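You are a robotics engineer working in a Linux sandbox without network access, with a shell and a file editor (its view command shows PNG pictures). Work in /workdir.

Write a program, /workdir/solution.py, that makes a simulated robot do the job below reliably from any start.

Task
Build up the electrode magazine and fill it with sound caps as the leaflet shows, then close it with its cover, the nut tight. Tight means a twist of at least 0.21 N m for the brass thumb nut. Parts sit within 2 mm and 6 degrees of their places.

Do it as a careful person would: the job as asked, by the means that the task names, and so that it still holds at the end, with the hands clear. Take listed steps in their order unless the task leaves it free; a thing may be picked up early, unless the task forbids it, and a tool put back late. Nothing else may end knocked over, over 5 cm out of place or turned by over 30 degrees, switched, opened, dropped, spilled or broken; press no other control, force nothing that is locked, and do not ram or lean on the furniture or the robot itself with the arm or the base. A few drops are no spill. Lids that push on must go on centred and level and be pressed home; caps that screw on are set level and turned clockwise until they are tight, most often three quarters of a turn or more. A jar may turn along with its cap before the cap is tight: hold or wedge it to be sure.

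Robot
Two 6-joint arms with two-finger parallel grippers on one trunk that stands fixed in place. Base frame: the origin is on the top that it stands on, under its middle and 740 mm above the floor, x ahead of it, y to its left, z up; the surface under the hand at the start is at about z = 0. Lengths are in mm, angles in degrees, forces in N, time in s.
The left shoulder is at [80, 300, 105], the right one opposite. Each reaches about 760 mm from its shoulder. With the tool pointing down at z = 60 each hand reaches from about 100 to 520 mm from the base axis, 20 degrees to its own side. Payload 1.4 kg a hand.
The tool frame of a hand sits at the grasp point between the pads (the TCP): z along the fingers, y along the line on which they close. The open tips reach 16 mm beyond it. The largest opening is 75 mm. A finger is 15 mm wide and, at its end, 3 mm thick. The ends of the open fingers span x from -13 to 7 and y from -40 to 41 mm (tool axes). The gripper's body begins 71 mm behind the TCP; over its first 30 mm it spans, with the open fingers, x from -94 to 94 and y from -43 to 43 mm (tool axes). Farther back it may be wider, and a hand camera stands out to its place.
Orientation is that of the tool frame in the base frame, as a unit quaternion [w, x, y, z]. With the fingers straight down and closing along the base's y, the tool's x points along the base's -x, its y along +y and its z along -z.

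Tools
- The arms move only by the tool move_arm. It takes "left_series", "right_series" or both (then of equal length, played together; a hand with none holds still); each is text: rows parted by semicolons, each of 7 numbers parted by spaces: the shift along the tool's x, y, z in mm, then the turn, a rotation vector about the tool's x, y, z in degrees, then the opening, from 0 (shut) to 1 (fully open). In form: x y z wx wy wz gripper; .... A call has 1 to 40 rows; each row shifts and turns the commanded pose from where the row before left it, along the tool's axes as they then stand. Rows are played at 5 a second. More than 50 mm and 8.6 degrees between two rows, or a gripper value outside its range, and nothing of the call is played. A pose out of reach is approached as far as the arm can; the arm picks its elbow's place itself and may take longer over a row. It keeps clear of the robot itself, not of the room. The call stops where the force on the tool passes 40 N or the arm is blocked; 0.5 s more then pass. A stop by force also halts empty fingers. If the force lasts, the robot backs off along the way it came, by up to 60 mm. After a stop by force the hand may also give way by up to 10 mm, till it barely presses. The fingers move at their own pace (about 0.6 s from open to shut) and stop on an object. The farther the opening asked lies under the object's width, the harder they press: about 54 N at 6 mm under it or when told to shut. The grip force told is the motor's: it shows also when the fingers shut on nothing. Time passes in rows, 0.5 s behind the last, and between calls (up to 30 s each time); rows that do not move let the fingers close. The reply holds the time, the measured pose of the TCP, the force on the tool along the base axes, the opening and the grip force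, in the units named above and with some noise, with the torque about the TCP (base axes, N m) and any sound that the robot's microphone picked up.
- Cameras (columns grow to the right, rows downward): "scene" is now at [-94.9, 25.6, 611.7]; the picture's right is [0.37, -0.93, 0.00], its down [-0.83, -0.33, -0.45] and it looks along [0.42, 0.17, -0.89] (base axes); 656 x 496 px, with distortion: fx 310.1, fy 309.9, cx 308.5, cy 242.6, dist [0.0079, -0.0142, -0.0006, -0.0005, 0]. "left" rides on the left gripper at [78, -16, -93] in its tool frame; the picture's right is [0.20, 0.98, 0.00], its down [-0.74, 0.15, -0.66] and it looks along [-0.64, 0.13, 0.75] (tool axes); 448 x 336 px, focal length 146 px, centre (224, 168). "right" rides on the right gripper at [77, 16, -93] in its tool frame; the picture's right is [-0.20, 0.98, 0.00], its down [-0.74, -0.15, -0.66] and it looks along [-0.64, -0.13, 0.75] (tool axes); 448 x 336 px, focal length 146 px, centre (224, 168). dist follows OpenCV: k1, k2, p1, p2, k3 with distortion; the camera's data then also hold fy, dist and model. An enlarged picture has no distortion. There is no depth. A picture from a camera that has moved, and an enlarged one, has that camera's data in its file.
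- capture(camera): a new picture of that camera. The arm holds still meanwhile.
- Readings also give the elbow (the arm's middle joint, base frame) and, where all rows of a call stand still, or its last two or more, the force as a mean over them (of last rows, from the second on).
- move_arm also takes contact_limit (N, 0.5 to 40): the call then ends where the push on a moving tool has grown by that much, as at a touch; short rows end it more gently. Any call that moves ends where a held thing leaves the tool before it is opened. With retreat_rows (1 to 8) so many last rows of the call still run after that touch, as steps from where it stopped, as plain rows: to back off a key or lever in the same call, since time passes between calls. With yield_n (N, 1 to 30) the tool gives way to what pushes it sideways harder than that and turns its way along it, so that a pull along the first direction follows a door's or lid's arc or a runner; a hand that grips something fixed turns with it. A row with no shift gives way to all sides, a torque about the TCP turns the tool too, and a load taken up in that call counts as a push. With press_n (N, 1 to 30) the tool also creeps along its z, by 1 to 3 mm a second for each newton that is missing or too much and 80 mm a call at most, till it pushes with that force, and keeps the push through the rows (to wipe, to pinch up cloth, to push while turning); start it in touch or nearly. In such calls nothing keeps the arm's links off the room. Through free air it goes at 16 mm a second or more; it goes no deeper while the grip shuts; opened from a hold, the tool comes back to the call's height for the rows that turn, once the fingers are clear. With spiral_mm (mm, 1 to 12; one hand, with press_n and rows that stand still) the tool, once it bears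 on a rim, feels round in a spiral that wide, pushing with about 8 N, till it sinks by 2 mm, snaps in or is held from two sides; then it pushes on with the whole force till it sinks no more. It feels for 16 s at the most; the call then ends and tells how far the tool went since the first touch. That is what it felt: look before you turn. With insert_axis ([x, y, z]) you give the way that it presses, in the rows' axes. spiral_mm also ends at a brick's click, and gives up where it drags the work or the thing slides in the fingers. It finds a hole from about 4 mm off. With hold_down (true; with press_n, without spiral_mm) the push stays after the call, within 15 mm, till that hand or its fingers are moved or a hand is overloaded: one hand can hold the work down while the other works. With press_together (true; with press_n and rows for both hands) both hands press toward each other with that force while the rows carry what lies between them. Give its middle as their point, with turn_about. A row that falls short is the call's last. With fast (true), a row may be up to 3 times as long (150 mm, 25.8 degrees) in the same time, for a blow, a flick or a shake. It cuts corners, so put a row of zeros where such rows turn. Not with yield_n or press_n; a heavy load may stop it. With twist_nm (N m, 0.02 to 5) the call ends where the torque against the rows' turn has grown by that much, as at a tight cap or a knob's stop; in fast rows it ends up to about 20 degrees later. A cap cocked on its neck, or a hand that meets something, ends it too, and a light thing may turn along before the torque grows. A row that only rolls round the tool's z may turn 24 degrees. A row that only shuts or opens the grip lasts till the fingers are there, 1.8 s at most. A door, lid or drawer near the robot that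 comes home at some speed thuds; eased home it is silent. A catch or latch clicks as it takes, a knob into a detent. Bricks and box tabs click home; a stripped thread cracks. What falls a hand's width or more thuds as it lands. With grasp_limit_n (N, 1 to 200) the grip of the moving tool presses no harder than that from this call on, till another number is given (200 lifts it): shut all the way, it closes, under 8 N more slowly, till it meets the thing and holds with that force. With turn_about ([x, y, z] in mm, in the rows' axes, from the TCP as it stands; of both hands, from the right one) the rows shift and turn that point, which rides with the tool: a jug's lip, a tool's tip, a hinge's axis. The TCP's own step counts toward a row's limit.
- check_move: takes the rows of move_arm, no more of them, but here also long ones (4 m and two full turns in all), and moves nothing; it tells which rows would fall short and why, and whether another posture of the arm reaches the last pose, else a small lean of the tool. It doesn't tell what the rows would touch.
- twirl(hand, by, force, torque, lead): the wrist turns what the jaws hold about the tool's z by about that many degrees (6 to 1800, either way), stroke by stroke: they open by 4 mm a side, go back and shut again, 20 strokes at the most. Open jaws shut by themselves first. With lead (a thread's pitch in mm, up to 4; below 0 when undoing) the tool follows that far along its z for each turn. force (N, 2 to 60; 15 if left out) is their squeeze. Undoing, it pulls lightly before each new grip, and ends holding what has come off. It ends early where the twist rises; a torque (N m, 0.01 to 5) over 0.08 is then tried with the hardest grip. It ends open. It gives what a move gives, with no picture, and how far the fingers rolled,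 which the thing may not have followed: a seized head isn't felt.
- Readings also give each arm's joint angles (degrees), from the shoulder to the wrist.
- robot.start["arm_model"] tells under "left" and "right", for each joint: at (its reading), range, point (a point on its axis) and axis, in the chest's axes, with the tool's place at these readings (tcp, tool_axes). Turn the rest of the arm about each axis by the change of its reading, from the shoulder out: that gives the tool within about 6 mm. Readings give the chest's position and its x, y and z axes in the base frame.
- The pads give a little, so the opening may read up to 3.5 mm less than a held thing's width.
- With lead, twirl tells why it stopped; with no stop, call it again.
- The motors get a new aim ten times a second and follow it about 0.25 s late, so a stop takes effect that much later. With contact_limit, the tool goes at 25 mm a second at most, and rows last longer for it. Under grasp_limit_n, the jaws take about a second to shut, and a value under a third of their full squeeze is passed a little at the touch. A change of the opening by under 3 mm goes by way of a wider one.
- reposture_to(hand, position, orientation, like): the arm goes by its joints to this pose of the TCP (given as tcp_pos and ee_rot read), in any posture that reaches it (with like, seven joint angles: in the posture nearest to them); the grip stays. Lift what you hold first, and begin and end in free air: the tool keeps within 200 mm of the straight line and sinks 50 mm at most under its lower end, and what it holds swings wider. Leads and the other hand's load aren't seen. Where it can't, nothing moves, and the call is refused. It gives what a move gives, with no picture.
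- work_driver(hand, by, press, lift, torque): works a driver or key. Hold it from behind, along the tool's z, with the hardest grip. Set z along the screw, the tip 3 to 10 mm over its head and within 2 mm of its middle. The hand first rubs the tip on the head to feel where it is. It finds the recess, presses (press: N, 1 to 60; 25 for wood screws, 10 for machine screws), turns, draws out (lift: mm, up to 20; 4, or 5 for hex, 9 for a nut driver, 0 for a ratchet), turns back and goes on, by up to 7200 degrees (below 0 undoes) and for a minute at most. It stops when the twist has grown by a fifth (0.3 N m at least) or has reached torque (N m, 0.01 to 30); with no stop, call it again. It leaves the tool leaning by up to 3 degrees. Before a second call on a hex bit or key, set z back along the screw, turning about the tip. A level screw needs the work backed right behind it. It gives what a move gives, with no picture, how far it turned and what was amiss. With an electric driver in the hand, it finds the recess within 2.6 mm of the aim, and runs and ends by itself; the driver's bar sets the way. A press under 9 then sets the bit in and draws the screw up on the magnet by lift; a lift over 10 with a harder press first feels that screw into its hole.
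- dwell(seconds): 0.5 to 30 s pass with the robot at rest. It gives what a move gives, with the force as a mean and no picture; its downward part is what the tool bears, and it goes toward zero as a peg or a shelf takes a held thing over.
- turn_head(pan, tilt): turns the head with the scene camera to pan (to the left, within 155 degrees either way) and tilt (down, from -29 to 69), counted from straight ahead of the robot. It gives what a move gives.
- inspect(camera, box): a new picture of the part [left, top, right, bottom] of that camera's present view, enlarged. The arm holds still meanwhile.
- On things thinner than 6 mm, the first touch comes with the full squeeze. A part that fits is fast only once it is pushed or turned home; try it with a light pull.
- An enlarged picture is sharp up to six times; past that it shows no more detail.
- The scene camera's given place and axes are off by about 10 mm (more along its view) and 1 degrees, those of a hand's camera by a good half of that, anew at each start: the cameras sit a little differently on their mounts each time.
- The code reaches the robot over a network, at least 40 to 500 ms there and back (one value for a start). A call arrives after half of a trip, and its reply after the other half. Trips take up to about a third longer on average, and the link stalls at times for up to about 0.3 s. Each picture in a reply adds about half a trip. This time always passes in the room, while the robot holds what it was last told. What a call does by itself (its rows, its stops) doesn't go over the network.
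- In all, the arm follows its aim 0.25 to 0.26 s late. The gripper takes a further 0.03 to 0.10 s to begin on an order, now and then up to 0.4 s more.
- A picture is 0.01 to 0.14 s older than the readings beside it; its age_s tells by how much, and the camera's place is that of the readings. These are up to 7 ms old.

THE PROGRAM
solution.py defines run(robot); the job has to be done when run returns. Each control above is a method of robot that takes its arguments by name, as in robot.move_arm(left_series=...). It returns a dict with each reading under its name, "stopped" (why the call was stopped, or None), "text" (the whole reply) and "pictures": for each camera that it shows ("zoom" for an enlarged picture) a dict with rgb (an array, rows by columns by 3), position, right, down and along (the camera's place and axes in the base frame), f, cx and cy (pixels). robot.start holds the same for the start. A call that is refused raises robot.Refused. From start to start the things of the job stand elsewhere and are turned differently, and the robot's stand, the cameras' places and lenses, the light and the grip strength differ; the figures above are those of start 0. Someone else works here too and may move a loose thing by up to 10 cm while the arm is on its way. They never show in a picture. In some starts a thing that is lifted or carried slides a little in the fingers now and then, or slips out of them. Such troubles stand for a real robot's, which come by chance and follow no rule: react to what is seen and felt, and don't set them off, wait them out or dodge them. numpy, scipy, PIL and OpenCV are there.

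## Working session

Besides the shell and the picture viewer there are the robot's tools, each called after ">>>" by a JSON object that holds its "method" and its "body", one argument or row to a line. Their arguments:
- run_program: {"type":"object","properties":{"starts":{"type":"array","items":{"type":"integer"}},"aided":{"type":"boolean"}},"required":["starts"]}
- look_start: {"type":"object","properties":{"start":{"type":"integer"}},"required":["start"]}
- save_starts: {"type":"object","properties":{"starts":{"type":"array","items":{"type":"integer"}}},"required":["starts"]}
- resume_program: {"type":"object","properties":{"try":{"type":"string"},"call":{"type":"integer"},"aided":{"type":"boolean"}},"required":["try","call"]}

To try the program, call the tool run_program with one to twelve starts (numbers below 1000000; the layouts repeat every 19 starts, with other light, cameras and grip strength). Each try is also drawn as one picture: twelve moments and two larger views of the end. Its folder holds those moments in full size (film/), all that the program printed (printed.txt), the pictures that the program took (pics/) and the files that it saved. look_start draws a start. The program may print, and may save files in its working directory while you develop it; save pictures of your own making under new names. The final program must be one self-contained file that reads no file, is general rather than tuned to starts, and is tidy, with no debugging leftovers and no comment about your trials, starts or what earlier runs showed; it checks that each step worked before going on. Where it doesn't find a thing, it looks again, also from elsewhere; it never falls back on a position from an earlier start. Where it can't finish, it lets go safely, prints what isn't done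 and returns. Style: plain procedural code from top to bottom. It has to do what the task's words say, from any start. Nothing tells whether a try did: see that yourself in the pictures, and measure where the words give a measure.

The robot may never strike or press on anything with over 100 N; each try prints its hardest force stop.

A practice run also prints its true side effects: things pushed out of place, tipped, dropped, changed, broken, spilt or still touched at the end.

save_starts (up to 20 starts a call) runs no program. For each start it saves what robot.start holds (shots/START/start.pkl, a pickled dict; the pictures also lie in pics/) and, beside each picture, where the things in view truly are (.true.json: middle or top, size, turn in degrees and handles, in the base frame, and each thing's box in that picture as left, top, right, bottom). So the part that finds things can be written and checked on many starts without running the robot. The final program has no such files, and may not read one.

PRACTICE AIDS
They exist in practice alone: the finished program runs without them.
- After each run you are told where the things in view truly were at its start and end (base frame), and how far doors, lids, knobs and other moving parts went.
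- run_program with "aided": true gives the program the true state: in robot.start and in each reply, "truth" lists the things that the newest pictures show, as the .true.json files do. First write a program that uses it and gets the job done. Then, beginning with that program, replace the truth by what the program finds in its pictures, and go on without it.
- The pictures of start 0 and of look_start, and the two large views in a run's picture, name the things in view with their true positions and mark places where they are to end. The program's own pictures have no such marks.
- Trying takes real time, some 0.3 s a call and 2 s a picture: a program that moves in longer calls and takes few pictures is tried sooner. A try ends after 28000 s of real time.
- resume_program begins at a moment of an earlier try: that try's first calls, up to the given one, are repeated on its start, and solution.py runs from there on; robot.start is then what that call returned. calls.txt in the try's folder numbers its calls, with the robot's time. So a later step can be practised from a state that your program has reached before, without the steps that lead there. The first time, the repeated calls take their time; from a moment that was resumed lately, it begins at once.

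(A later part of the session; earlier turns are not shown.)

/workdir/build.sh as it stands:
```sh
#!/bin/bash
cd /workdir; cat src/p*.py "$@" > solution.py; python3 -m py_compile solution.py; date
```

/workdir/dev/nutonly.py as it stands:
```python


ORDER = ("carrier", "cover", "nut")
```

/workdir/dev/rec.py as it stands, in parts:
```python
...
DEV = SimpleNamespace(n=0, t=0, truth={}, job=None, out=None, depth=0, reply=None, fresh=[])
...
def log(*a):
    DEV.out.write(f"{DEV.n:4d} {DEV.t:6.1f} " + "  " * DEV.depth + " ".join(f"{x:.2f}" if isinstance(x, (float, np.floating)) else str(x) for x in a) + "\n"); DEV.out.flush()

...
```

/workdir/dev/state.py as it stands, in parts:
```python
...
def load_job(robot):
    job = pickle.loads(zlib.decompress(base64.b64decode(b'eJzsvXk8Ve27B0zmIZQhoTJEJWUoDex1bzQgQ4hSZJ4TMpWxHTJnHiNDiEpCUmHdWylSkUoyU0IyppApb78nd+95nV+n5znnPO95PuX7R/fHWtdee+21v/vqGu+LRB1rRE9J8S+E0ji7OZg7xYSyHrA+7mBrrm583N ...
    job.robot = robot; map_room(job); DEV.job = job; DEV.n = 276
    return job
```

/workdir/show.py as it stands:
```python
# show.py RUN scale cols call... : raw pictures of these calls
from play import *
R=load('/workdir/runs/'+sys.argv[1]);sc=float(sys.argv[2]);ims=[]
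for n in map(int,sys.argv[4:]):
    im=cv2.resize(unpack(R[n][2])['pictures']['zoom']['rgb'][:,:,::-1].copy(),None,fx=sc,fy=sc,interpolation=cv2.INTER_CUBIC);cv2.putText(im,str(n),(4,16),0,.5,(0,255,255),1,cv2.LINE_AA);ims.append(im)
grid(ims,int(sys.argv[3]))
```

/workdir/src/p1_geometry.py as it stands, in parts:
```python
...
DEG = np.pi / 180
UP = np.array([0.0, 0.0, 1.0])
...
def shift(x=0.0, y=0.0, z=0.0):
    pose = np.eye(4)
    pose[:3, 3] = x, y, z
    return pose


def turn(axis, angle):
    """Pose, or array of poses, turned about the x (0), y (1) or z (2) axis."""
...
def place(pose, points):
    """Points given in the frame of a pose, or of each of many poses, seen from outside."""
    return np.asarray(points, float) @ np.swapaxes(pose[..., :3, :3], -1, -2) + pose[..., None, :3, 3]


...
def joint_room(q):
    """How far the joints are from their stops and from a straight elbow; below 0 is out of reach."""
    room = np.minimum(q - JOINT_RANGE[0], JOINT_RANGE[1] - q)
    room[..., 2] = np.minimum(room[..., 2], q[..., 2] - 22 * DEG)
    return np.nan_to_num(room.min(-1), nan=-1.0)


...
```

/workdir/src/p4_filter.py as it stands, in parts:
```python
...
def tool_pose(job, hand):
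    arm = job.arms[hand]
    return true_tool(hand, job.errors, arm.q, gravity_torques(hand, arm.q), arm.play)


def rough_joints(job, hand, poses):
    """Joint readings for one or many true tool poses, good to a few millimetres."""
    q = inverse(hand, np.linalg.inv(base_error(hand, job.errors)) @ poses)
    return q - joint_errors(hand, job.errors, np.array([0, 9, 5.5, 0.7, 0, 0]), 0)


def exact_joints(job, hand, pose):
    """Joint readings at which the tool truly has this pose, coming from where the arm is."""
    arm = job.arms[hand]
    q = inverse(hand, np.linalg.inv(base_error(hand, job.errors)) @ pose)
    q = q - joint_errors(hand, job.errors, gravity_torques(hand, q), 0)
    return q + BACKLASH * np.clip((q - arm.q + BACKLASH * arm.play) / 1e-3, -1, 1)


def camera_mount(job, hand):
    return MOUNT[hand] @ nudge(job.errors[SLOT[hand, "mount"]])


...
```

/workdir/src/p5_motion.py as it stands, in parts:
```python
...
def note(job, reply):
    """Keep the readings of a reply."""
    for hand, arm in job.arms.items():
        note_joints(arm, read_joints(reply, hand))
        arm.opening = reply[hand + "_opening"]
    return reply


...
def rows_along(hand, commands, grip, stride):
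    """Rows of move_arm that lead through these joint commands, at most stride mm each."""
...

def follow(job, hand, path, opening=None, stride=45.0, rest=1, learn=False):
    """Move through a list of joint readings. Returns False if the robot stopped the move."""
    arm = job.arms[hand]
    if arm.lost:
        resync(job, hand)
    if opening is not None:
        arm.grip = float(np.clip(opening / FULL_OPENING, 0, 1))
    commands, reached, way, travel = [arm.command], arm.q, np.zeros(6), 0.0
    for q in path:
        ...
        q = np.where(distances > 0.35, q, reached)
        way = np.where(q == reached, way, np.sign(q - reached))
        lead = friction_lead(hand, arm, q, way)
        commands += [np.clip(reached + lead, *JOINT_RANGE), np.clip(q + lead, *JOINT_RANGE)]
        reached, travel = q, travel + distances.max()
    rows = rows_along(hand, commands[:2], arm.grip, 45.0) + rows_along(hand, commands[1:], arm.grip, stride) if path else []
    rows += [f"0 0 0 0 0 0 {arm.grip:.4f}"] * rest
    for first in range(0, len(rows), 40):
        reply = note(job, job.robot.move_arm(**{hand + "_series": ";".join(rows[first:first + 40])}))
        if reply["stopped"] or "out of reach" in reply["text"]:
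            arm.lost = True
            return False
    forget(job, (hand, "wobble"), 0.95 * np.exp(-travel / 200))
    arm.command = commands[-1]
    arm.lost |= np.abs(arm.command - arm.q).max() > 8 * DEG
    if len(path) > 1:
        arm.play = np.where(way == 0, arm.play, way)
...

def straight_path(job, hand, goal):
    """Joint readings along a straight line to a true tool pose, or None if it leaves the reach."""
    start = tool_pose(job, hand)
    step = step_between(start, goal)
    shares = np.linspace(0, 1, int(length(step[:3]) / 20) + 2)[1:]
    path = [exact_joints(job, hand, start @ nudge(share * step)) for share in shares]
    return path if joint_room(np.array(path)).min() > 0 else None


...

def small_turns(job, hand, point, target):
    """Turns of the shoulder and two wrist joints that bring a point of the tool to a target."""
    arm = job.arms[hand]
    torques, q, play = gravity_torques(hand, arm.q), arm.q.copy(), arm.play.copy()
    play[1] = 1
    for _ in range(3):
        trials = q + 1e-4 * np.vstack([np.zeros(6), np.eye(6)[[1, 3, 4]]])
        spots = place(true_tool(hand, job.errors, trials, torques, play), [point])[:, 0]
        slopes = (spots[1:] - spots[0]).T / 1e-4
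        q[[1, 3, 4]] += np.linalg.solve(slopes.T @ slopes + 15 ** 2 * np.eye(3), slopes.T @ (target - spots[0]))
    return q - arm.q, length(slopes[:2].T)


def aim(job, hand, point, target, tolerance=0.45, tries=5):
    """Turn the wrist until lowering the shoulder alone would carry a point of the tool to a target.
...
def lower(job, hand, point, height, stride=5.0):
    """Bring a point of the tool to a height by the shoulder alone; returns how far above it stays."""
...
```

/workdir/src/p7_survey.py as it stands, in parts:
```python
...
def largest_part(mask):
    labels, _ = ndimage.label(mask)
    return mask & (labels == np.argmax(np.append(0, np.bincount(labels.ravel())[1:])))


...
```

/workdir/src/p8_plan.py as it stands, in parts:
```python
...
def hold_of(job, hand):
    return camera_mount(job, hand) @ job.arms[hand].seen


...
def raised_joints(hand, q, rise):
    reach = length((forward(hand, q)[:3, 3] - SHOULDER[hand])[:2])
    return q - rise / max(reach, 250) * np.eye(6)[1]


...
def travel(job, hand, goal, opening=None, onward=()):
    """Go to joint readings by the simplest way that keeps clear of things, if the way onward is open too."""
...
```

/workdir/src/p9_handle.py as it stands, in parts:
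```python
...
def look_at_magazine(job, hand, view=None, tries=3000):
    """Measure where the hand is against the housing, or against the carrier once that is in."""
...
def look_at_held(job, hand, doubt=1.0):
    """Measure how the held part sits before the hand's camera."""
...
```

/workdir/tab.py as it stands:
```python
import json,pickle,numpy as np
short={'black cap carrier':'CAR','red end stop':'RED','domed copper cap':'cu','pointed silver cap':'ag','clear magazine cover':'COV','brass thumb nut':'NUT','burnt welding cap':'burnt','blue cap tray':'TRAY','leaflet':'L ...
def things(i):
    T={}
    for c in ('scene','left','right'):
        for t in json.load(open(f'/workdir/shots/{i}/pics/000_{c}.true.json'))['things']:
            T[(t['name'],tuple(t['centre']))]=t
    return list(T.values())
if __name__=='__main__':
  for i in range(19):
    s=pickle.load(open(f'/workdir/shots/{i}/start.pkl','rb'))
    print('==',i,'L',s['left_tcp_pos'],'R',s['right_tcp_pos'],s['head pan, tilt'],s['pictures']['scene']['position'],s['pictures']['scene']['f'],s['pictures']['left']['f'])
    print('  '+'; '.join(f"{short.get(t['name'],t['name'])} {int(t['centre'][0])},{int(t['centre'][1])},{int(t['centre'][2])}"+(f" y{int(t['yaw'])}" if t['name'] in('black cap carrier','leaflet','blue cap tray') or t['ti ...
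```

View /workdir/start0/pics/000_scene.png

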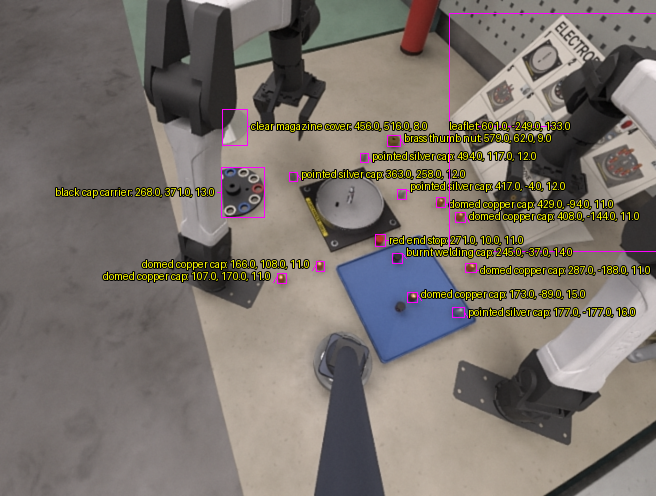

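```bash
cd /workdir && python3 tab.py | cut -c1-620 | grep -v '^==' | head -19; ls runs | tail -12; cat runs/020*/log.txt | cut -c1-260 | tail -40
```

```text
  CAR 268,371,13 y29; NUT 579,62,9; burnt 245,-37,14; COV 456,516,8; cu 287,-188,11; cu 107,170,11; cu 408,-144,11; cu 429,-94,11; cu 173,-89,15; cu 166,108,11; LEAF 601,-249,133 y-149; ag 177,-177,16; ag 417,-4,12; ag 363,258,12; ag 494,117,12; RED 271,10,11
  CAR 241,49,13 y-177; TRAY 275,-425,5 y-90; NUT 150,-258,9; burnt 299,-353,14; burnt 251,-449,14; COV 317,264,8; cu 117,-147,11; cu 474,-221,11; cu 344,-595,11; cu 436,-306,11; cu 425,-208,11; cu 413,-258,11; ag 207,-603,12; ag 299,-588,12; ag 184,-303,8 y-168 TILT90; RED 394,-143,11
  CAR 179,-5,13 y3; TRAY 325,-475,5 y-90; NUT 393,-93,9; burnt 301,-499,14; COV 269,183,8; cu 470,-399,11; cu 472,-356,11; cu 391,-492,15; cu 510,-457,11; cu 281,-647,11; cu 334,-460,15; ag 198,-126,12; ag 385,-629,12; ag 460,-573,12; ag 449,-206,12; RED 161,-404,11
  CAR 228,52,13 y-48; TRAY 279,-441,5 y-89; NUT 474,-241,9; burnt 255,-465,14; COV 339,268,8; cu 64,-123,11; cu 412,-266,11; cu 211,-400,15; cu 426,-327,11; cu 223,-586,11; cu 165,-303,11; ag 305,-526,16; ag 191,-442,16; ag 418,-188,12; ag 463,-513,12; RED 118,-160,11
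  CAR 154,-177,13 y-53; NUT 547,-29,9; COV 271,182,8; cu 768,-151,11; cu 512,-109,11; cu 546,-301,15; cu 235,-273,11; cu 277,-210,11; cu 325,-322,11; LEAF 654,219,133 y-45; ag 652,-79,12; ag 680,-453,12; ag 527,-483,12; ag 280,-264,12; RED 543,-406,15; vacuum flask 375,530,127
  CAR 168,-23,13 y-68; TRAY 305,-479,5 y-82; NUT 471,9,9; burnt 284,-507,14; burnt 319,-405,14; COV 292,218,8; cu 183,-209,11; cu 326,-550,15; cu 483,-376,11; cu 256,-470,15; cu 504,-133,11; ag 248,-398,16; ag 445,-434,12; ag 184,-658,12; ag 429,-319,12; RED 488,-274,11
  CAR 154,-169,13 y-7; TRAY 566,-318,5 y-45; NUT 564,-66,9; burnt 532,-250,14; COV 142,145,8; cu 614,-107,11; cu 315,-336,11; cu 425,-421,11; cu 650,-161,11; cu 511,-383,15; cu 473,-40,11; ag 484,-88,12; ag 384,-304,12; ag 538,-323,16; ag 668,-346,16; RED 684,-238,11
  CAR 113,148,13 y-132; TRAY 566,-318,5 y-45; NUT 520,-5,9; burnt 532,-250,14; COV 360,109,8; cu 266,-342,11; cu 498,-92,11; cu 707,-422,11; cu 231,-148,11; cu 536,-382,15; cu 363,-300,11; ag 646,-167,12; ag 457,-266,12 y30 TILT66; ag 287,-65,12; ag 623,-349,16; RED 555,-108,11
  CAR 195,8,13 y4; TRAY 337,-489,5 y-86; NUT 507,-107,9; burnt 356,-416,14; burnt 314,-515,14; COV 452,173,8; cu 474,-193,11; cu 499,-248,11; cu 155,-453,11; cu 210,-277,11; cu 363,-556,15; ag 396,-452,16; ag 159,-558,12; ag 314,-117,12; ag 458,-362,8 y-54 TILT90; RED 439,-196,11
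  CAR 536,278,13 y-123; TRAY 212,-35,5 y-135; NUT 418,21,9; COV 754,378,8; cu 183,195,11; cu 544,113,11; cu 464,-43,11; cu 392,-63,11; cu 219,237,11; cu 260,91,8 y-32 TILT90; hand brush 297,-524,39; ag 167,-98,16; ag 123,-141,12; ag 99,131,12; ag 339,-126,12; RED 136,178,11
  CAR 357,370,13 y37; NUT 495,234,9; burnt 280,-2,14; COV 745,452,8; cu 72,-151,11; cu 438,43,11; cu 204,-129,15; cu 554,99,11; cu 401,-120,11; cu 484,71,11; hand brush 297,-524,39; ag 232,259,12; ag 296,277,12; ag 332,27,12; ag 192,42,16; RED 378,5,11
  CAR 414,357,13 y42; NUT 596,90,9; COV 629,413,8; cu 280,210,11; cu 445,8,11; cu 414,-68,11; cu 104,50,11; cu 259,261,11; cu 519,9,11; hand brush 297,-524,39; LEAF 652,-80,133 y-128; ag 127,170,12; ag 250,111,12; ag 187,69,16; ag 380,-103,12; RED 455,-54,11
  CAR 604,200,13 y-20; NUT 264,255,9; burnt 302,-2,14; COV 711,391,8; cu 467,69,8 y-138 TILT90; cu 311,-212,11; cu 178,250,11; cu 235,215,11; cu 182,156,11; cu 238,-164,15; hand brush 297,-524,39; ag -19,-78,12; ag 252,-53,16; ag 511,-25,12; ag 407,-73,12; RED 497,72,11
  CAR 139,-34,13 y-175; TRAY 319,-495,5 y-90; NUT 436,27,9; burnt 344,-423,14; burnt 295,-519,14; COV 232,203,8; cu 492,-364,11; cu 468,-228,11; cu 296,-677,11; cu 293,-423,15; cu 435,-349,11; cu 484,-278,11; LEAF 648,-143,133 y-96; ag 326,-585,16; ag 229,-523,16; ag 483,-325,12
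  CAR 377,326,13 y53; TRAY 177,-71,5 y-135; NUT 365,-45,9; burnt 245,-37,14; COV 672,332,8; cu 172,-169,15; cu 309,-207,11; cu 285,-258,11; cu 267,-195,11; cu 12,-146,11; cu 153,-13,15; ag 142,104,12; ag 461,178,12; ag 239,27,12; ag 502,94,12; RED 315,-133,11
  CAR 380,367,13 y94; NUT 471,229,9; burnt 245,-37,14; COV 717,379,8; cu 218,-115,15; cu 209,178,11; cu 368,-53,11; cu 433,-92,11; cu 414,-6,11; cu 292,-17,11; hand brush 262,-559,39; ag 262,254,12; ag 336,-98,8 y-143 TILT90; ag 293,-153,12; ag 243,-218,12; RED 147,-144,15
  CAR 146,-147,13 y136; TRAY 566,-318,5 y-45; NUT 407,7,9; burnt 532,-250,14; burnt 566,-352,14; COV 238,126,8; cu 567,-82,11; cu 486,-351,15; cu 547,-44,11; cu 478,-514,11; cu 525,-96,11; ag 295,-347,12; ag 419,-281,12; ag 719,-181,12; ag 673,-207,12; RED 413,-369,11
  CAR 520,212,13 y-40; TRAY 177,-71,5 y-135; NUT 452,9,9; burnt 245,-37,14; COV 688,326,8; cu 131,229,11; cu 199,156,11; cu 410,-36,11; cu 311,-26,8 y145 TILT90; cu 382,-81,11; cu 136,-25,15; ag 214,-67,16; ag 178,120,12; ag 224,-129,16; ag 247,-235,12; RED 304,-187,11
  CAR 415,375,13 y-13; NUT 476,30,9; burnt 280,-2,14; COV 621,233,8; cu 277,83,11; cu 327,-32,15; cu 120,1,15; cu 444,-1,11; cu 169,-93,15; cu 460,-78,11; LEAF 587,-227,133 y-153; ag 92,58,12; ag 343,14,12; ag 383,-99,12; ag 316,-130,12; RED 178,18,15
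016_start2
016_start3
017_start1
017_start11
017_start2
017_start6
018_start1
018_start2
018_start4
018_start8
019_start6
020_start6
 279  330.0 look_at_magazine -> sup 0.82 surp 5.70 n 246 [-0.2  1.1  1.2  0.2  0.1  0.2] rel [ 0.8  1.2 96. ] lean 0.53 yaw -95.57 open 31.00 true [394.0, -162.0, 107.0] tilt 0
 280  330.0 look_at_held -> sup 0.65 surp 0.04 n 79 [-0.1 -0.   0.1 -0.1  0.2  0. ] rel [ 0.7  1.3 96.2] lean 0.43 yaw -95.57 open 31.00 true [394.0, -161.0, 107.0] tilt 0
 281  331.9 move_tool -> True [12  6] miss [-3.5  2.1  1.2] F [6.7, 3.7, 1.4]
 282  331.9 look_at_magazine -> sup 0.82 surp 2.51 n 245 [-0.8 -0.3  0.3 -0.   0.1  0. ] rel [ 1.  -3.8 83.8] lean 0.19 yaw -94.89 open 31.00 true [391.0, -158.0, 95.0] tilt 0
 292  345.4 aim 0.83
 293  345.4 look_at_magazine -> sup 0.82 surp 2.93 n 239 [ 0.4  0.8  0.5  0.1 -0.   0. ] rel [-0.1 -0.8 84.9] lean 0.89 yaw -94.75 open 31.00 true [393.0, -159.0, 96.0] tilt 1
 295  348.3 aim 0.18
 296  348.3 look_at_magazine -> sup 0.82 surp 0.08 n 238 [ 0. -0. -0.  0. -0.  0.] rel [-0.7  0.3 85.2] lean 1.24 yaw -94.75 open 31.00 true [394.0, -160.0, 96.0] tilt 1
 297  350.2 lower 74 F [-3.3, -2.6, -0.8] M [0.0, -0.01, 0.03] lag [-0.3  1.2 -0.6  0.7  0.1 -0.1] q6 -98.11
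 298  350.2 look_at_magazine -> sup 0.81 surp 1.16 n 239 [-0.5 -0.  -0.   0.   0.1  0. ] rel [-0.3  0.1 77.9] lean 1.39 yaw -94.70 open 31.00 true [394.0, -160.0, 89.0] tilt 1
 299  351.9 lower 70 F [-6.5, -3.8, -1.2] M [0.06, -0.09, 0.06] lag [-0.4  1.2 -0.6  0.5  0.1 -0.1] q6 -98.10
 300  351.9 look_at_magazine -> sup 0.82 surp 2.54 n 237 [-0.4  0.4 -0.   0.1  0.1  0. ] rel [-0.1 -0.5 73.9] lean 1.86 yaw -94.63 open 31.00 true [394.0, -159.0, 85.0] tilt 2
 301  353.6 lower 68 F [-6.3, -3.1, 0.5] M [0.07, -0.1, 0.06] lag [-0.4  1.6 -0.6  0.5  0.1 -0.1] q6 -98.10
 302  353.6 look_at_magazine -> sup 0.83 surp 0.24 n 236 [-0.1  0.1  0.   0.   0.   0. ] rel [-0.  -0.7 73.9] lean 1.98 yaw -94.61 open 31.00 true [393.0, -159.0, 85.0] tilt 2
 303  353.6 look_at_held -> sup 0.62 surp 0.00 n 79 [ 0.   0.  -0.   0.  -0.1 -0. ] rel [ 0.1 -0.8 73.8] lean 2.01 yaw -94.61 open 31.00 true [393.0, -159.0, 85.0] tilt 2
 304  356.9 turn F [-6.3, -3.2, -3.7] M [-0.16, 0.36, 0.09] lag [-1.   0.8 -1.2  1.1 -0.9  1.6] q6 -50.50
 305  356.9 look_at_magazine -> sup 0.87 surp 4.64 n 242 [ 1.2 -0.2  0.3 -0.1 -0.1 -0.2] rel [-0.9 -0.8 70.5] lean 0.08 yaw -144.01 open 31.00 true [392.0, -159.0, 81.0] tilt 0
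 306  359.8 turn F [-6.0, -2.7, -2.2] M [-0.14, 0.17, 0.11] lag [-0.9  1.3 -1.2  1.6 -1.2  1.1] q6 -4.50
 307  359.8 look_at_magazine -> sup 0.86 surp 1.89 n 238 [ 0.5 -0.7 -0.1 -0.1 -0.1 -0. ] rel [-1.1  0.8 70.3] lean 0.82 yaw 165.24 open 31.00 true [392.0, -159.0, 81.0] tilt 0
 308  362.6 turn F [7.5, 2.7, 4.1] M [-0.08, -0.17, 0.12] lag [-0.9 -1.6  1.3 -1.2 -1.8  1.3] q6 40.30
 309  362.6 look_at_magazine -> sup 0.81 surp 3.77 n 239 [-0.6 -0.8 -0.2 -0.1  0.1 -0. ] rel [ 0.   1.8 70. ] lean 0.69 yaw 115.44 open 31.00 true [392.0, -159.0, 81.0] tilt 0
 310  365.7 turn F [7.9, 2.4, 5.1] M [-0.1, 0.34, 0.1] lag [-0.8 -1.   0.7 -1.1 -0.1  0.7] q6 88.40
 311  365.7 look_at_magazine -> sup 0.75 surp 3.13 n 240 [-1.2 -0.2  0.2 -0.   0.2  0. ] rel [ 1.5  1.6 69.8] lean 0.86 yaw 64.78 open 31.00 true [392.0, -159.0, 81.0] tilt 0
 312  365.7 look_at_held -> sup 0.62 surp 0.06 n 78 [-0.1 -0.   0.2 -0.   0.5  0. ] rel [ 1.3  1.6 70. ] lean 0.55 yaw 64.77 open 31.00 true [392.0, -159.0, 81.0] tilt 0
 313  367.7 pull F [-8.8, -5.0, -9.8] M [0.3, -0.45, -0.02] lag [ 0.3  0.2 -2.6  2.4 -1.7 -0. ] q6 88.40
 314  367.7 look_at_magazine -> sup 0.75 surp 22.59 n 240 [ 0.6 -1.9  0.3 -0.2 -0.1  0.2] rel [ 1.6  1.2 70.4] lean 0.63 yaw 64.78 open 31.00 true [392.0, -159.0, 81.0] tilt 0
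 315  367.7 look_at_held -> sup 0.63 surp 0.16 n 79 [ 0.1  0.1 -0.3  0.2 -0.   0. ] rel [ 1.5  1.2 70.1] lean 0.47 yaw 64.78 open 31.00 true [392.0, -159.0, 81.0] tilt 0
 315  367.7 END 69.97
```

```bash
cd /workdir && cp -r src src_bak_s5 && python3 - <<'EOF'
import re
p='src/p5_motion.py';s=open(p).read()
s=s.replace('''def follow(job, hand, path, opening=None, stride=45.0, rest=1, learn=False):''','''def follow(job, hand, path, opening=None, stride=45.0, rest=1, learn=False, **limits):''')
s=s.replace('''job.robot.move_arm(**{hand + "_series": ";".join(rows[first:first + 40])}))''','''job.robot.move_arm(**{hand + "_series": ";".join(rows[first:first + 40])}, **limits))''')
s=s.replace('''        arm.opening = reply[hand + "_opening"]
    return reply''','''        arm.opening, arm.torque = reply[hand + "_opening"], np.array(reply[hand + "_torque"])
    return reply''')
a=s.index('def straight_path');b=s.index('def small_turns')
s=s[:a]+s[b:]
open(p,'w').write(s)
EOF
cat > dev/exp12.py <<'EOF'


def real_run(robot):
    job=load_job(robot);hand='right';arm=job.arms[hand];H=job.fixed['housing']
    def tool(yaw,z): return H@shift(z=z)@turn(2,yaw)@np.linalg.inv(hold_of(job,hand))
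    def foot(): return (np.linalg.inv(H)@tool_pose(job,hand)@hold_of(job,hand))[:3,3]
    yaws=-DEG*np.arange(0,720,10);q=rough_joints(job,hand,np.array([tool(y,76) for y in yaws]))
    yaws=yaws[largest_part(joint_room(q)>8*DEG)];log('yaws',yaws/DEG)
    travel(job,hand,rough_joints(job,hand,tool(yaws[0],100)))
    look_at_magazine(job,hand);look_at_held(job,hand)
    g=exact_joints(job,hand,tool(yaws[0],74))
    follow(job,hand,[raised_joints(hand,g,15),raised_joints(hand,g,7)],stride=15,rest=2,learn=True);look_at_magazine(job,hand)
    for _ in range(2):
        log('aim',aim(job,hand,hold_of(job,hand)[:3,3],place(H,[75.5*UP])[0]));look_at_magazine(job,hand)
    def st(*a): r=DEV.reply;log(*a,'F',r[hand+'_contact_force'],'M',r[hand+'_torque'],'lag',(arm.command-arm.q)/DEG,'q6',arm.q[5]/DEG,'grip',r[hand+'_gripper_force'],arm.opening)
    lower(job,hand,hold_of(job,hand)[:3,3],68);st('lower');look_at_magazine(job,hand)
    z=foot()[2]
    for k in range(14):
        ok=follow(job,hand,[exact_joints(job,hand,tool(y,z-(6 if k==0 else 1))) for y in yaws],rest=2,twist_nm=0.25);st('turn',k,ok)
        if not ok: log(DEV.reply['text']);break
        look_at_magazine(job,hand);look_at_held(job,hand);z=foot()[2]
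        follow(job,hand,[],32+16,rest=2);st('open')
        follow(job,hand,[exact_joints(job,hand,tool(y,z)) for y in yaws[::-1]],rest=2);st('back');look_at_magazine(job,hand)
        arm.seen=np.linalg.inv(tool_pose(job,hand)@camera_mount(job,hand))@H@shift(z=z)@turn(2,yaws[0])
        keep=arm.seen
        follow(job,hand,[],0,rest=2,grasp_limit_n=20);st('shut');look_at_magazine(job,hand)
        arm.seen=np.linalg.inv(tool_pose(job,hand)@camera_mount(job,hand))@H@shift(z=z)@turn(2,yaws[0])
        look_at_held(job,hand)
    look_at_magazine(job,hand);look_at_held(job,hand);z=foot()[2]
    follow(job,hand,[],rest=2);st('rest')
    for k in range(12):
        q=arm.command.copy();q[5]+=1*DEG
        r=note(job,robot.move_arm(**{hand+'_series':rows_along(hand,[arm.command,q],0,45)[0]+';0 0 0 0 0 0 0;0 0 0 0 0 0 0'}));arm.command=q;st('more',k)
EOF
./build.sh dev/nutonly.py dev/rec.py dev/state.py dev/exp12.py
```

```text
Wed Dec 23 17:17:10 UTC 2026
```

>>> {"method": "resume_program", "body": {
  "try": "017_start6",
  "call": 276,
  "aided": true
}}

```text
start 6: the program ran to its end; ended at 553 s after 161 calls; force stops 0; side effects: none; picture: runs/021_start6/film.png
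truly, at the start (base frame, mm): black cap carrier middle [154.0, -169.0, 13.0], turned -7.0 degrees; red end stop middle [684.0, -238.0, 11.0], turned -23.0 degrees; domed copper cap middle [614.0, -107.0, 11.0], turned 96.0 degrees; domed copper cap middle [315.0, -336.0, 11.0], turned 150.0 degrees; pointed silver cap middle [484.0, -88.0, 12.0], turned 84.0 degrees; domed copper cap middle [425.0, -421.0, 11.0], turned -10.0 degrees; pointed silver cap middle [384.0, -304.0, 12.0], turned 6.0 degrees; pointed silver cap middle [538.0, -323.0, 16.0], turned 126.0 degrees; domed copper cap middle [650.0, -161.0, 11.0], turned 110.0 degrees; domed copper cap middle [511.0, -383.0, 15.0], turned -25.0 degrees; pointed silver cap middle [668.0, -346.0, 16.0], turned 16.0 degrees; domed copper cap middle [473.0, -40.0, 11.0], turned -106.0 degrees; clear magazine cover middle [142.0, 145.0, 8.0], turned -107.0 degrees; brass thumb nut middle [564.0, -66.0, 9.0], turned 159.0 degrees; burnt welding cap middle [532.0, -250.0, 14.0], turned -45.0 degrees; blue cap tray middle [566.0, -318.0, 5.0], turned -45.0 degrees
truly, at the end (base frame, mm): black cap carrier middle [392.0, -159.0, 37.0], turned -45.0 degrees; domed copper cap middle [614.0, -107.0, 11.0], turned 96.0 degrees; domed copper cap middle [315.0, -336.0, 11.0], turned 150.0 degrees; pointed silver cap middle [484.0, -88.0, 12.0], turned 84.0 degrees; pointed silver cap middle [384.0, -304.0, 12.0], turned 6.0 degrees; pointed silver cap middle [538.0, -323.0, 16.0], turned 126.0 degrees; domed copper cap middle [511.0, -383.0, 15.0], turned -25.0 degrees; pointed silver cap middle [668.0, -346.0, 16.0], turned 16.0 degrees; domed copper cap middle [473.0, -40.0, 11.0], turned -106.0 degrees; clear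 magazine cover middle [393.0, -159.0, 57.0], turned -156.0 degrees; brass thumb nut middle [392.0, -159.0, 80.0], turned -136.0 degrees; white spatter guard middle [-297.0, 424.0, 8.0], turned -45.0 degrees; burnt welding cap middle [532.0, -250.0, 14.0], turned -45.0 degrees; blue cap tray middle [566.0, -318.0, 5.0], turned -45.0 degrees; burnt welding cap middle [566.0, -352.0, 14.0], turned -45.0 degrees; new collet middle [-557.0, 713.0, 31.0], turned -45.0 degrees
```

```bash
cd /workdir && cat runs/021*/log.txt | grep -v look_at_mag | sed 's/sup \([0-9.]*\) surp [0-9.]* n [0-9]* \[[^]]*\]/\1/' | cut -c1-200
```

```text
 276    0.0 yaws [ -90. -100. -110. -120. -130. -140. -150. -160. -170. -180.]
 280  330.0 look_at_held -> 0.65 rel [  0.5   0.7 101.6] lean 0.55 yaw -90.49 open 31.00 true [394.0, -161.0, 112.0] tilt 1
 292  345.9 aim 0.64
 293  345.9 aim 0.45
 295  348.2 lower F [-6.1, -3.7, 1.2] M [0.04, -0.08, 0.04] lag [-0.3  1.8 -0.6  0.5  0.1 -0. ] q6 -103.61 grip 51.40 31.00
 297  352.9 turn 0 True F [-9.0, -3.9, -3.6] M [-0.02, -0.04, 0.09] lag [-0.8  1.1 -1.3  1.4 -0.8  1.3] q6 -18.40 grip 51.60 31.00
 299  352.9 look_at_held -> 0.65 rel [-1.1  0.1 70.4] lean 0.26 yaw -179.45 open 31.00 true [392.0, -159.0, 81.0] tilt 0
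 300  354.7 open F [-8.1, -3.0, -2.4] M [0.01, -0.15, 0.07] lag [-0.8  1.1 -1.2  1.4 -0.8  0.4] q6 -17.50 grip 0.00 48.00
 301  358.4 back F [7.1, 6.2, 2.5] M [0.04, 0.16, -0.08] lag [-0.7 -1.9  1.  -1.1  0.8 -1.3] q6 -103.19 grip 0.00 48.00
 303  360.5 shut F [5.1, 4.8, 1.6] M [-0.05, 0.05, -0.08] lag [-0.7 -1.4  0.4 -0.6  0.7 -1. ] q6 -103.50 grip 17.10 31.40
 305  360.5 look_at_held -> 0.61 rel [ 0.3 -1.5 70.2] lean 0.23 yaw -90.00 open 31.40 true [392.0, -159.0, 81.0] tilt 0
 306  365.2 turn 1 True F [-7.9, -3.3, 0.1] M [0.1, 0.26, 0.1] lag [-0.8  0.9 -1.4  1.6  0.9  1.3] q6 -18.20 grip 17.10 31.40
 308  365.2 look_at_held -> 0.61 rel [-1.   0.2 70.1] lean 0.11 yaw -179.50 open 31.40 true [392.0, -159.0, 81.0] tilt 0
 309  366.9 open F [-5.4, -1.9, -3.3] M [0.11, -0.05, 0.07] lag [-0.8  0.9 -1.4  1.6  0.9  0.9] q6 -17.80 grip 0.00 48.40
 310  370.5 back F [6.3, 4.8, 3.2] M [-0.16, 0.06, -0.08] lag [-0.8 -1.6  0.6 -0.7 -1.2 -1.2] q6 -103.50 grip 0.10 48.40
 312  372.8 shut F [6.1, 4.6, 2.5] M [-0.2, 0.17, -0.09] lag [-0.8 -1.5  0.5 -0.8 -1.2 -1. ] q6 -103.70 grip 19.70 31.40
 314  372.8 look_at_held -> 0.59 rel [ 0.4 -1.3 70.2] lean 0.29 yaw -90.00 open 31.40 true [392.0, -159.0, 81.0] tilt 0
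 315  378.1 turn 2 True F [-8.9, -4.2, 0.8] M [0.19, 0.06, 0.11] lag [-0.9  1.  -1.5  1.6  0.8  1. ] q6 -17.79 grip 20.00 31.40
 317  378.1 look_at_held -> 0.61 rel [-1.1  0.3 69.7] lean 0.19 yaw -179.75 open 31.40 true [392.0, -159.0, 81.0] tilt 0
 318  379.9 open F [-8.0, -3.5, -3.7] M [0.1, 0.02, 0.06] lag [-0.9  0.9 -1.5  1.6  0.7  0.5] q6 -17.29 grip 0.00 48.40
 319  383.5 back F [6.3, 5.1, 3.4] M [-0.14, 0.03, -0.05] lag [-0.9 -1.4  0.3 -0.5 -1.1 -1.3] q6 -103.70 grip 0.10 48.40
 321  385.6 shut F [5.0, 3.8, 1.1] M [-0.19, 0.07, -0.05] lag [-0.9 -1.4  0.3 -0.7 -1.1 -1.2] q6 -103.80 grip 19.30 31.20
 323  385.6 look_at_held -> 0.59 rel [ 0.4 -1.4 69.7] lean 0.38 yaw -90.00 open 31.20 true [392.0, -159.0, 81.0] tilt 0
 324  390.5 turn 3 True F [-7.9, -4.9, 0.1] M [0.21, 0.16, 0.1] lag [-0.9  1.1 -1.7  1.8  0.8  1. ] q6 -17.59 grip 19.80 31.20
 326  390.5 look_at_held -> 0.59 rel [-1.   0.4 69.4] lean 0.19 yaw -179.73 open 31.20 true [392.0, -159.0, 80.0] tilt 0
 327  392.2 open F [-8.6, -3.1, -2.9] M [0.14, -0.05, 0.09] lag [-0.9  1.1 -1.4  1.5  0.7  0.3] q6 -16.89 grip 0.00 48.20
 328  395.9 back F [6.8, 5.4, 3.3] M [-0.15, 0.06, -0.1] lag [-1.1 -1.5  0.5 -0.6 -1.4 -1.5] q6 -103.80 grip 0.00 48.20
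 330  399.1 shut F [3.7, 2.5, 1.9] M [-0.13, 0.07, -0.03] lag [-0.8 -1.3  0.4 -0.7 -1.2 -1.2] q6 -104.10 grip 32.00 0.00
 332  399.1 look_at_held -> 0.57 rel [ 0.1 -2.  68.8] lean 0.56 yaw -89.98 open 0.00 true [392.0, -159.0, 80.0] tilt 0
 333  403.7 turn 4 True F [-9.3, -4.0, -4.2] M [0.15, -0.05, 0.09] lag [-0.9  1.3 -1.6  1.8  0.9  0.6] q6 -16.90 grip 31.80 0.00
 335  403.7 look_at_held -> 0.54 rel [-1.6  0.5 68.8] lean 0.75 yaw 179.89 open 0.00 true [392.0, -159.0, 80.0] tilt 0
 336  405.6 open F [-7.6, -3.0, -2.6] M [0.13, -0.02, 0.03] lag [-0.9  1.3 -1.5  1.8  0.8  0.3] q6 -16.60 grip 0.10 48.10
 337  409.4 back F [5.9, 5.3, 1.9] M [-0.16, 0.08, -0.1] lag [-1.1 -1.6  0.6 -0.7 -1.1 -1.5] q6 -103.50 grip 0.10 48.10
 339  412.9 shut F [5.3, 4.5, 2.5] M [-0.13, 0.06, -0.06] lag [-1.1 -1.5  0.5 -0.7 -1.1 -1.2] q6 -103.80 grip 25.40 0.00
 341  412.9 look_at_held -> 0.54 rel [ 0.3 -2.4 68.4] lean 2.10 yaw -89.95 open 0.00 true [392.0, -159.0, 80.0] tilt 0
 342  417.7 turn 5 True F [-9.4, -4.0, -4.0] M [-0.03, -0.16, 0.07] lag [-1.1  1.4 -1.7  1.7 -1.1  0.4] q6 -16.50 grip 26.00 0.00
 344  417.7 look_at_held -> 0.54 rel [-1.3  0.6 68.8] lean 1.73 yaw 179.93 open 0.00 true [392.0, -159.0, 80.0] tilt 0
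 345  419.6 open F [-9.3, -3.9, -4.2] M [-0.06, -0.12, 0.08] lag [-1.1  1.4 -1.6  1.7 -1.1  0.3] q6 -16.40 grip 0.00 48.00
 346  423.4 back F [6.4, 4.1, 3.1] M [-0.13, 0.04, -0.07] lag [-0.9 -1.7  0.8 -0.9 -1.3 -1.5] q6 -102.00 grip 0.00 48.00
 348  427.1 shut F [5.9, 3.8, 2.3] M [-0.13, 0.04, -0.06] lag [-1.  -1.6  0.6 -0.7 -1.3 -1.2] q6 -102.30 grip 0.00 0.50
 350  427.1 look_at_held -> 0.55 rel [ 0.3 -2.2 68.5] lean 1.80 yaw -89.97 open 0.50 true [392.0, -159.0, 80.0] tilt 0
 351  431.9 turn 6 True F [-8.7, -3.7, -2.7] M [-0.11, -0.11, 0.1] lag [-1.   1.2 -1.4  1.4 -0.9  0.9] q6 -16.69 grip 0.10 0.50
 353  431.9 look_at_held -> none rel [-19.    5.7  68.1] lean 4.31 yaw -179.76 open 0.50 true [392.0, -159.0, 80.0] tilt 0
 354  433.8 open F [-8.8, -3.6, -3.7] M [-0.02, -0.15, 0.1] lag [-0.9  1.3 -1.3  1.4 -0.9  0.4] q6 -16.20 grip 0.10 48.20
 355  437.7 back F [6.4, 5.1, 2.4] M [-0.16, 0.07, -0.12] lag [-0.9 -1.8  0.8 -0.9 -1.2 -1.3] q6 -101.10 grip 0.00 48.20
 357  441.2 shut F [5.9, 4.9, 2.0] M [-0.11, 0.05, -0.1] lag [-0.8 -1.6  0.6 -0.6 -1.2 -1.2] q6 -101.20 grip 27.00 0.00
 359  441.2 look_at_held -> 0.54 rel [ 0.4 -1.9 68.4] lean 1.12 yaw -89.99 open 0.00 true [392.0, -159.0, 80.0] tilt 0
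 360  445.9 turn 7 True F [-10.6, -4.9, -4.6] M [-0.03, -0.16, 0.07] lag [-1.   1.3 -1.4  1.5 -1.2  0.8] q6 -16.30 grip 26.70 0.00
 362  445.9 look_at_held -> none rel [-30.2   9.5  65.6] lean 6.62 yaw 179.95 open 0.00 true [392.0, -159.0, 80.0] tilt 0
 363  447.9 open F [-6.5, -3.0, -2.4] M [-0.07, -0.1, 0.01] lag [-0.9  1.3 -1.1  1.5 -1.1  0.5] q6 -15.90 grip 0.10 47.90
 364  451.7 back F [5.1, 5.7, 2.7] M [-0.15, 0.03, -0.08] lag [-1.  -1.6  0.5 -0.6 -1.4 -1.4] q6 -100.30 grip 0.10 47.90
 366  455.0 shut F [5.4, 4.4, 2.3] M [-0.12, 0.03, -0.08] lag [-1.  -1.3  0.1 -0.3 -1.2 -1.2] q6 -100.51 grip 0.10 0.00
 368  455.0 look_at_held -> 0.54 rel [ 0.4 -1.7 68.1] lean 0.52 yaw -90.02 open 0.00 true [392.0, -159.0, 80.0] tilt 0
 369  459.8 turn 8 True F [-8.6, -3.5, -3.4] M [-0.03, -0.14, 0.06] lag [-0.9  1.5 -1.6  1.6 -1.   0.6] q6 -15.70 grip 0.00 0.00
 371  459.8 look_at_held -> none rel [-30.2   9.2  62.4] lean 6.79 yaw 179.92 open 0.00 true [392.0, -159.0, 80.0] tilt 0
 372  461.7 open F [-8.8, -4.3, -3.9] M [-0.03, -0.11, 0.08] lag [-0.9  1.5 -1.5  1.5 -0.9  0.5] q6 -15.60 grip 0.10 48.00
 373  465.6 back F [6.4, 5.7, 2.4] M [-0.16, 0.07, -0.06] lag [-1.  -1.7  0.8 -0.8 -1.  -1.3] q6 -100.10 grip 0.00 48.00
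 375  468.9 shut F [5.8, 4.7, 1.8] M [-0.11, 0.05, -0.11] lag [-0.9 -1.7  0.7 -0.7 -0.9 -1.2] q6 -100.20 grip 39.50 0.00
 377  468.9 look_at_held -> 0.35 rel [ 1.2  3.1 62.3] lean 2.51 yaw -90.09 open 0.00 true [392.0, -159.0, 80.0] tilt 0
 378  473.2 turn 9 True F [-11.2, -6.0, -4.8] M [-0.06, -0.15, 0.1] lag [-1.   1.  -0.8  1.2 -1.2  0.6] q6 -15.80 grip 39.40 0.00
 380  473.2 look_at_held -> none rel [-17.    4.6  62. ] lean 3.60 yaw 179.96 open 0.00 true [392.0, -159.0, 80.0] tilt 0
 381  475.0 open F [-8.5, -2.8, -4.1] M [-0.01, -0.16, 0.06] lag [-1.   1.  -0.9  1.3 -1.1  0.4] q6 -15.60 grip 0.20 48.10
 382  478.9 back F [4.5, 5.5, 2.8] M [-0.14, 0.05, -0.09] lag [-1.  -1.6  0.7 -0.6 -1.3 -1.4] q6 -100.50 grip 0.00 48.10
 384  482.4 shut F [2.0, 2.8, 0.3] M [-0.08, 0.0, -0.09] lag [-1.  -1.6  0.6 -0.5 -1.1 -1.1] q6 -100.80 grip 34.50 0.00
 386  482.4 look_at_held -> 0.30 rel [ 1.1  3.  61.7] lean 2.59 yaw -90.21 open 0.00 true [392.0, -159.0, 80.0] tilt 0
 387  486.8 turn 10 True F [-9.3, -5.4, -4.2] M [0.11, -0.03, 0.08] lag [-1.1  1.  -1.2  1.6  0.7  0.6] q6 -15.99 grip 34.40 0.00
 389  486.8 look_at_held -> 0.55 rel [-1.1  0.5 68.5] lean 1.43 yaw 179.96 open 0.00 true [392.0, -159.0, 80.0] tilt 0
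 390  488.7 open F [-8.9, -4.3, -3.1] M [0.08, -0.07, 0.05] lag [-1.1  1.  -1.1  1.6  0.8  0.5] q6 -15.90 grip 0.00 47.90
 391  492.4 back F [6.5, 5.1, 3.7] M [-0.13, 0.05, -0.12] lag [-1.2 -1.4  0.4 -0.4 -1.3 -1.6] q6 -101.61 grip 0.00 47.90
 393  495.6 shut F [5.3, 4.8, 2.5] M [-0.16, 0.05, -0.08] lag [-1.2 -1.4  0.2 -0.3 -1.3 -1.5] q6 -101.71 grip 32.40 0.00
 395  495.6 look_at_held -> 0.55 rel [ 0.5 -1.6 68.6] lean 0.61 yaw -90.12 open 0.00 true [392.0, -159.0, 80.0] tilt 0
 396  500.2 turn 11 True F [-9.2, -4.5, -5.0] M [0.14, -0.09, 0.05] lag [-1.   1.5 -1.7  1.8  0.9  1. ] q6 -16.50 grip 32.30 0.00
 398  500.2 look_at_held -> 0.56 rel [-0.9  0.3 68.8] lean 0.78 yaw -179.98 open 0.00 true [392.0, -159.0, 80.0] tilt 0
 399  502.1 open F [-10.1, -4.6, -3.6] M [0.13, -0.05, 0.07] lag [-1.   1.3 -1.5  1.7  0.9  0.6] q6 -16.10 grip 0.00 47.90
 400  505.8 back F [4.8, 5.0, 1.8] M [-0.15, 0.09, -0.09] lag [-1.1 -1.6  0.5 -0.4 -1.1 -1.2] q6 -101.89 grip 0.00 47.90
 402  509.1 shut F [4.1, 4.1, 1.8] M [-0.13, 0.04, -0.03] lag [-1.1 -1.5  0.4 -0.4 -1.1 -1. ] q6 -102.10 grip 0.10 0.20
 404  509.1 look_at_held -> 0.52 rel [ 0.5 -1.7 68.3] lean 0.85 yaw -90.10 open 0.20 true [392.0, -159.0, 80.0] tilt 0
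 405  513.4 turn 12 True F [-8.4, -4.6, -4.6] M [0.15, -0.05, 0.09] lag [-0.9  1.  -0.8  1.3  1.   0.6] q6 -16.70 grip 0.00 0.20
 407  513.4 look_at_held -> 0.52 rel [-0.1 -0.2 69.2] lean 3.84 yaw 179.07 open 0.20 true [392.0, -159.0, 80.0] tilt 0
 408  515.4 open F [-5.3, -1.9, -1.4] M [0.12, 0.0, 0.04] lag [-0.9  1.  -0.8  1.4  0.8  0.6] q6 -16.70 grip 0.10 48.10
 409  519.2 back F [5.5, 5.5, 0.9] M [0.0, -0.13, -0.05] lag [-1.1 -1.7  0.6  1.9 -1.2 -1.2] q6 -104.10 grip 0.00 48.10
 411  522.5 shut F [4.0, 4.3, 1.0] M [-0.04, -0.15, -0.04] lag [-1.  -1.7  0.5  1.8 -1.1 -1. ] q6 -104.39 grip 39.20 0.00
 413  522.5 look_at_held -> 0.51 rel [ 0.7 -1.1 69.1] lean 0.52 yaw -90.47 open 0.00 true [392.0, -159.0, 80.0] tilt 0
 414  527.2 turn 13 True F [-9.3, -4.8, -4.7] M [0.14, -0.03, 0.11] lag [-1.   0.8 -0.9  1.5  0.9  0.5] q6 -18.60 grip 39.00 0.00
 416  527.2 look_at_held -> 0.51 rel [-0.7  0.2 69. ] lean 1.12 yaw 179.83 open 0.00 true [392.0, -159.0, 80.0] tilt 0
 417  529.2 open F [-8.0, -4.3, -4.6] M [0.1, -0.05, 0.05] lag [-1.   0.9 -0.9  1.5  0.7  0.2] q6 -18.30 grip 0.10 48.20
 418  533.0 back F [6.7, 5.6, 2.4] M [-0.04, -0.12, -0.07] lag [-1.2 -1.9  0.9  1.7 -1.4 -1.6] q6 -105.10 grip 0.00 48.20
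 420  536.3 shut F [6.0, 4.8, 2.5] M [-0.07, -0.1, -0.1] lag [-1.2 -1.8  0.8  1.6 -1.4 -1.5] q6 -105.20 grip 39.20 0.00
 422  536.3 look_at_held -> 0.46 rel [ 0.7 -1.9 68.4] lean 1.44 yaw -90.01 open 0.00 true [392.0, -159.0, 80.0] tilt 0
 424  536.3 look_at_held -> 0.47 rel [ 0.7 -1.9 68.2] lean 1.43 yaw -90.03 open 0.00 true [392.0, -159.0, 80.0] tilt 0
 425  538.3 rest F [5.8, 5.4, 1.7] M [0.02, -0.12, -0.08] lag [-1.1 -1.7  0.7  1.7 -1.3 -1.5] q6 -105.20 grip 39.60 0.00
 426  539.5 more 0 F [6.3, 3.7, 3.0] M [0.01, -0.19, -0.05] lag [-1.1 -1.7  0.7  1.6 -1.3 -0.6] q6 -105.10 grip 39.50 0.00
 427  540.8 more 1 F [4.1, 4.1, 0.5] M [-0.02, -0.15, 0.08] lag [-1.1 -1.7  0.5  1.6 -1.1  0.3] q6 -105.00 grip 39.50 0.00
 428  542.0 more 2 F [6.5, 3.6, 2.6] M [-0.01, -0.1, 0.07] lag [-1.1 -1.7  0.5  1.6 -1.1  0.4] q6 -104.10 grip 39.10 0.00
 429  543.2 more 3 F [6.0, 3.6, 3.6] M [-0.02, -0.12, 0.09] lag [-1.1 -1.6  0.5  1.6 -1.1  0.3] q6 -102.99 grip 39.50 0.00
 430  544.4 more 4 F [6.0, 2.6, 1.7] M [-0.02, -0.12, 0.11] lag [-1.1 -1.6  0.5  1.7 -1.1  0.2] q6 -101.90 grip 39.60 0.00
 431  545.6 more 5 F [6.9, 1.8, 1.5] M [-0.02, -0.14, 0.05] lag [-1.1 -1.6  0.4  1.7 -1.1  0. ] q6 -100.70 grip 39.60 0.00
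 432  546.9 more 6 F [6.4, 2.9, 2.8] M [-0.02, -0.14, 0.02] lag [-1.1 -1.6  0.5  1.6 -1.1  0.4] q6 -100.11 grip 39.20 0.00
 433  548.1 more 7 F [5.5, 3.5, 1.6] M [-0.02, -0.12, 0.09] lag [-1.1 -1.6  0.5  1.6 -1.1  0.4] q6 -99.10 grip 39.20 0.00
 434  549.3 more 8 F [5.3, 4.0, 1.8] M [-0.02, -0.15, 0.05] lag [-1.  -1.6  0.4  1.5 -1.   0.4] q6 -98.10 grip 39.40 0.00
 435  550.5 more 9 F [6.6, 3.2, 2.9] M [-0.01, -0.11, 0.06] lag [-1.  -1.6  0.4  1.5 -1.1  0.5] q6 -97.20 grip 39.40 0.00
 436  551.7 more 10 F [5.9, 3.2, 1.9] M [-0.04, -0.11, 0.1] lag [-1.  -1.6  0.4  1.6 -1.1  0.4] q6 -96.11 grip 39.10 0.00
 437  553.0 more 11 F [5.9, 3.7, 1.5] M [-0.01, -0.15, 0.04] lag [-1.  -1.6  0.4  1.6 -1.1  0.4] q6 -95.10 grip 39.50 0.00
 437  553.0 END 265.61
```

```bash
cd /workdir && python3 show.py 021_start6 0.8 4 298 304 313 322 331 334 340 349
```

```text
Traceback (most recent call last):
  File "/workdir/show.py", line 5, in <module>
    im=cv2.resize(unpack(R[n][2])['pictures']['zoom']['rgb'][:,:,::-1].copy(),None,fx=sc,fy=sc,interpolation=cv2.INTER_CUBIC);cv2.putText(im,str(n),(4,16),0,.5,(0,255,255),1,cv2.LINE_AA);ims.append(im)
                         ~^^^
IndexError: list index out of range
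```

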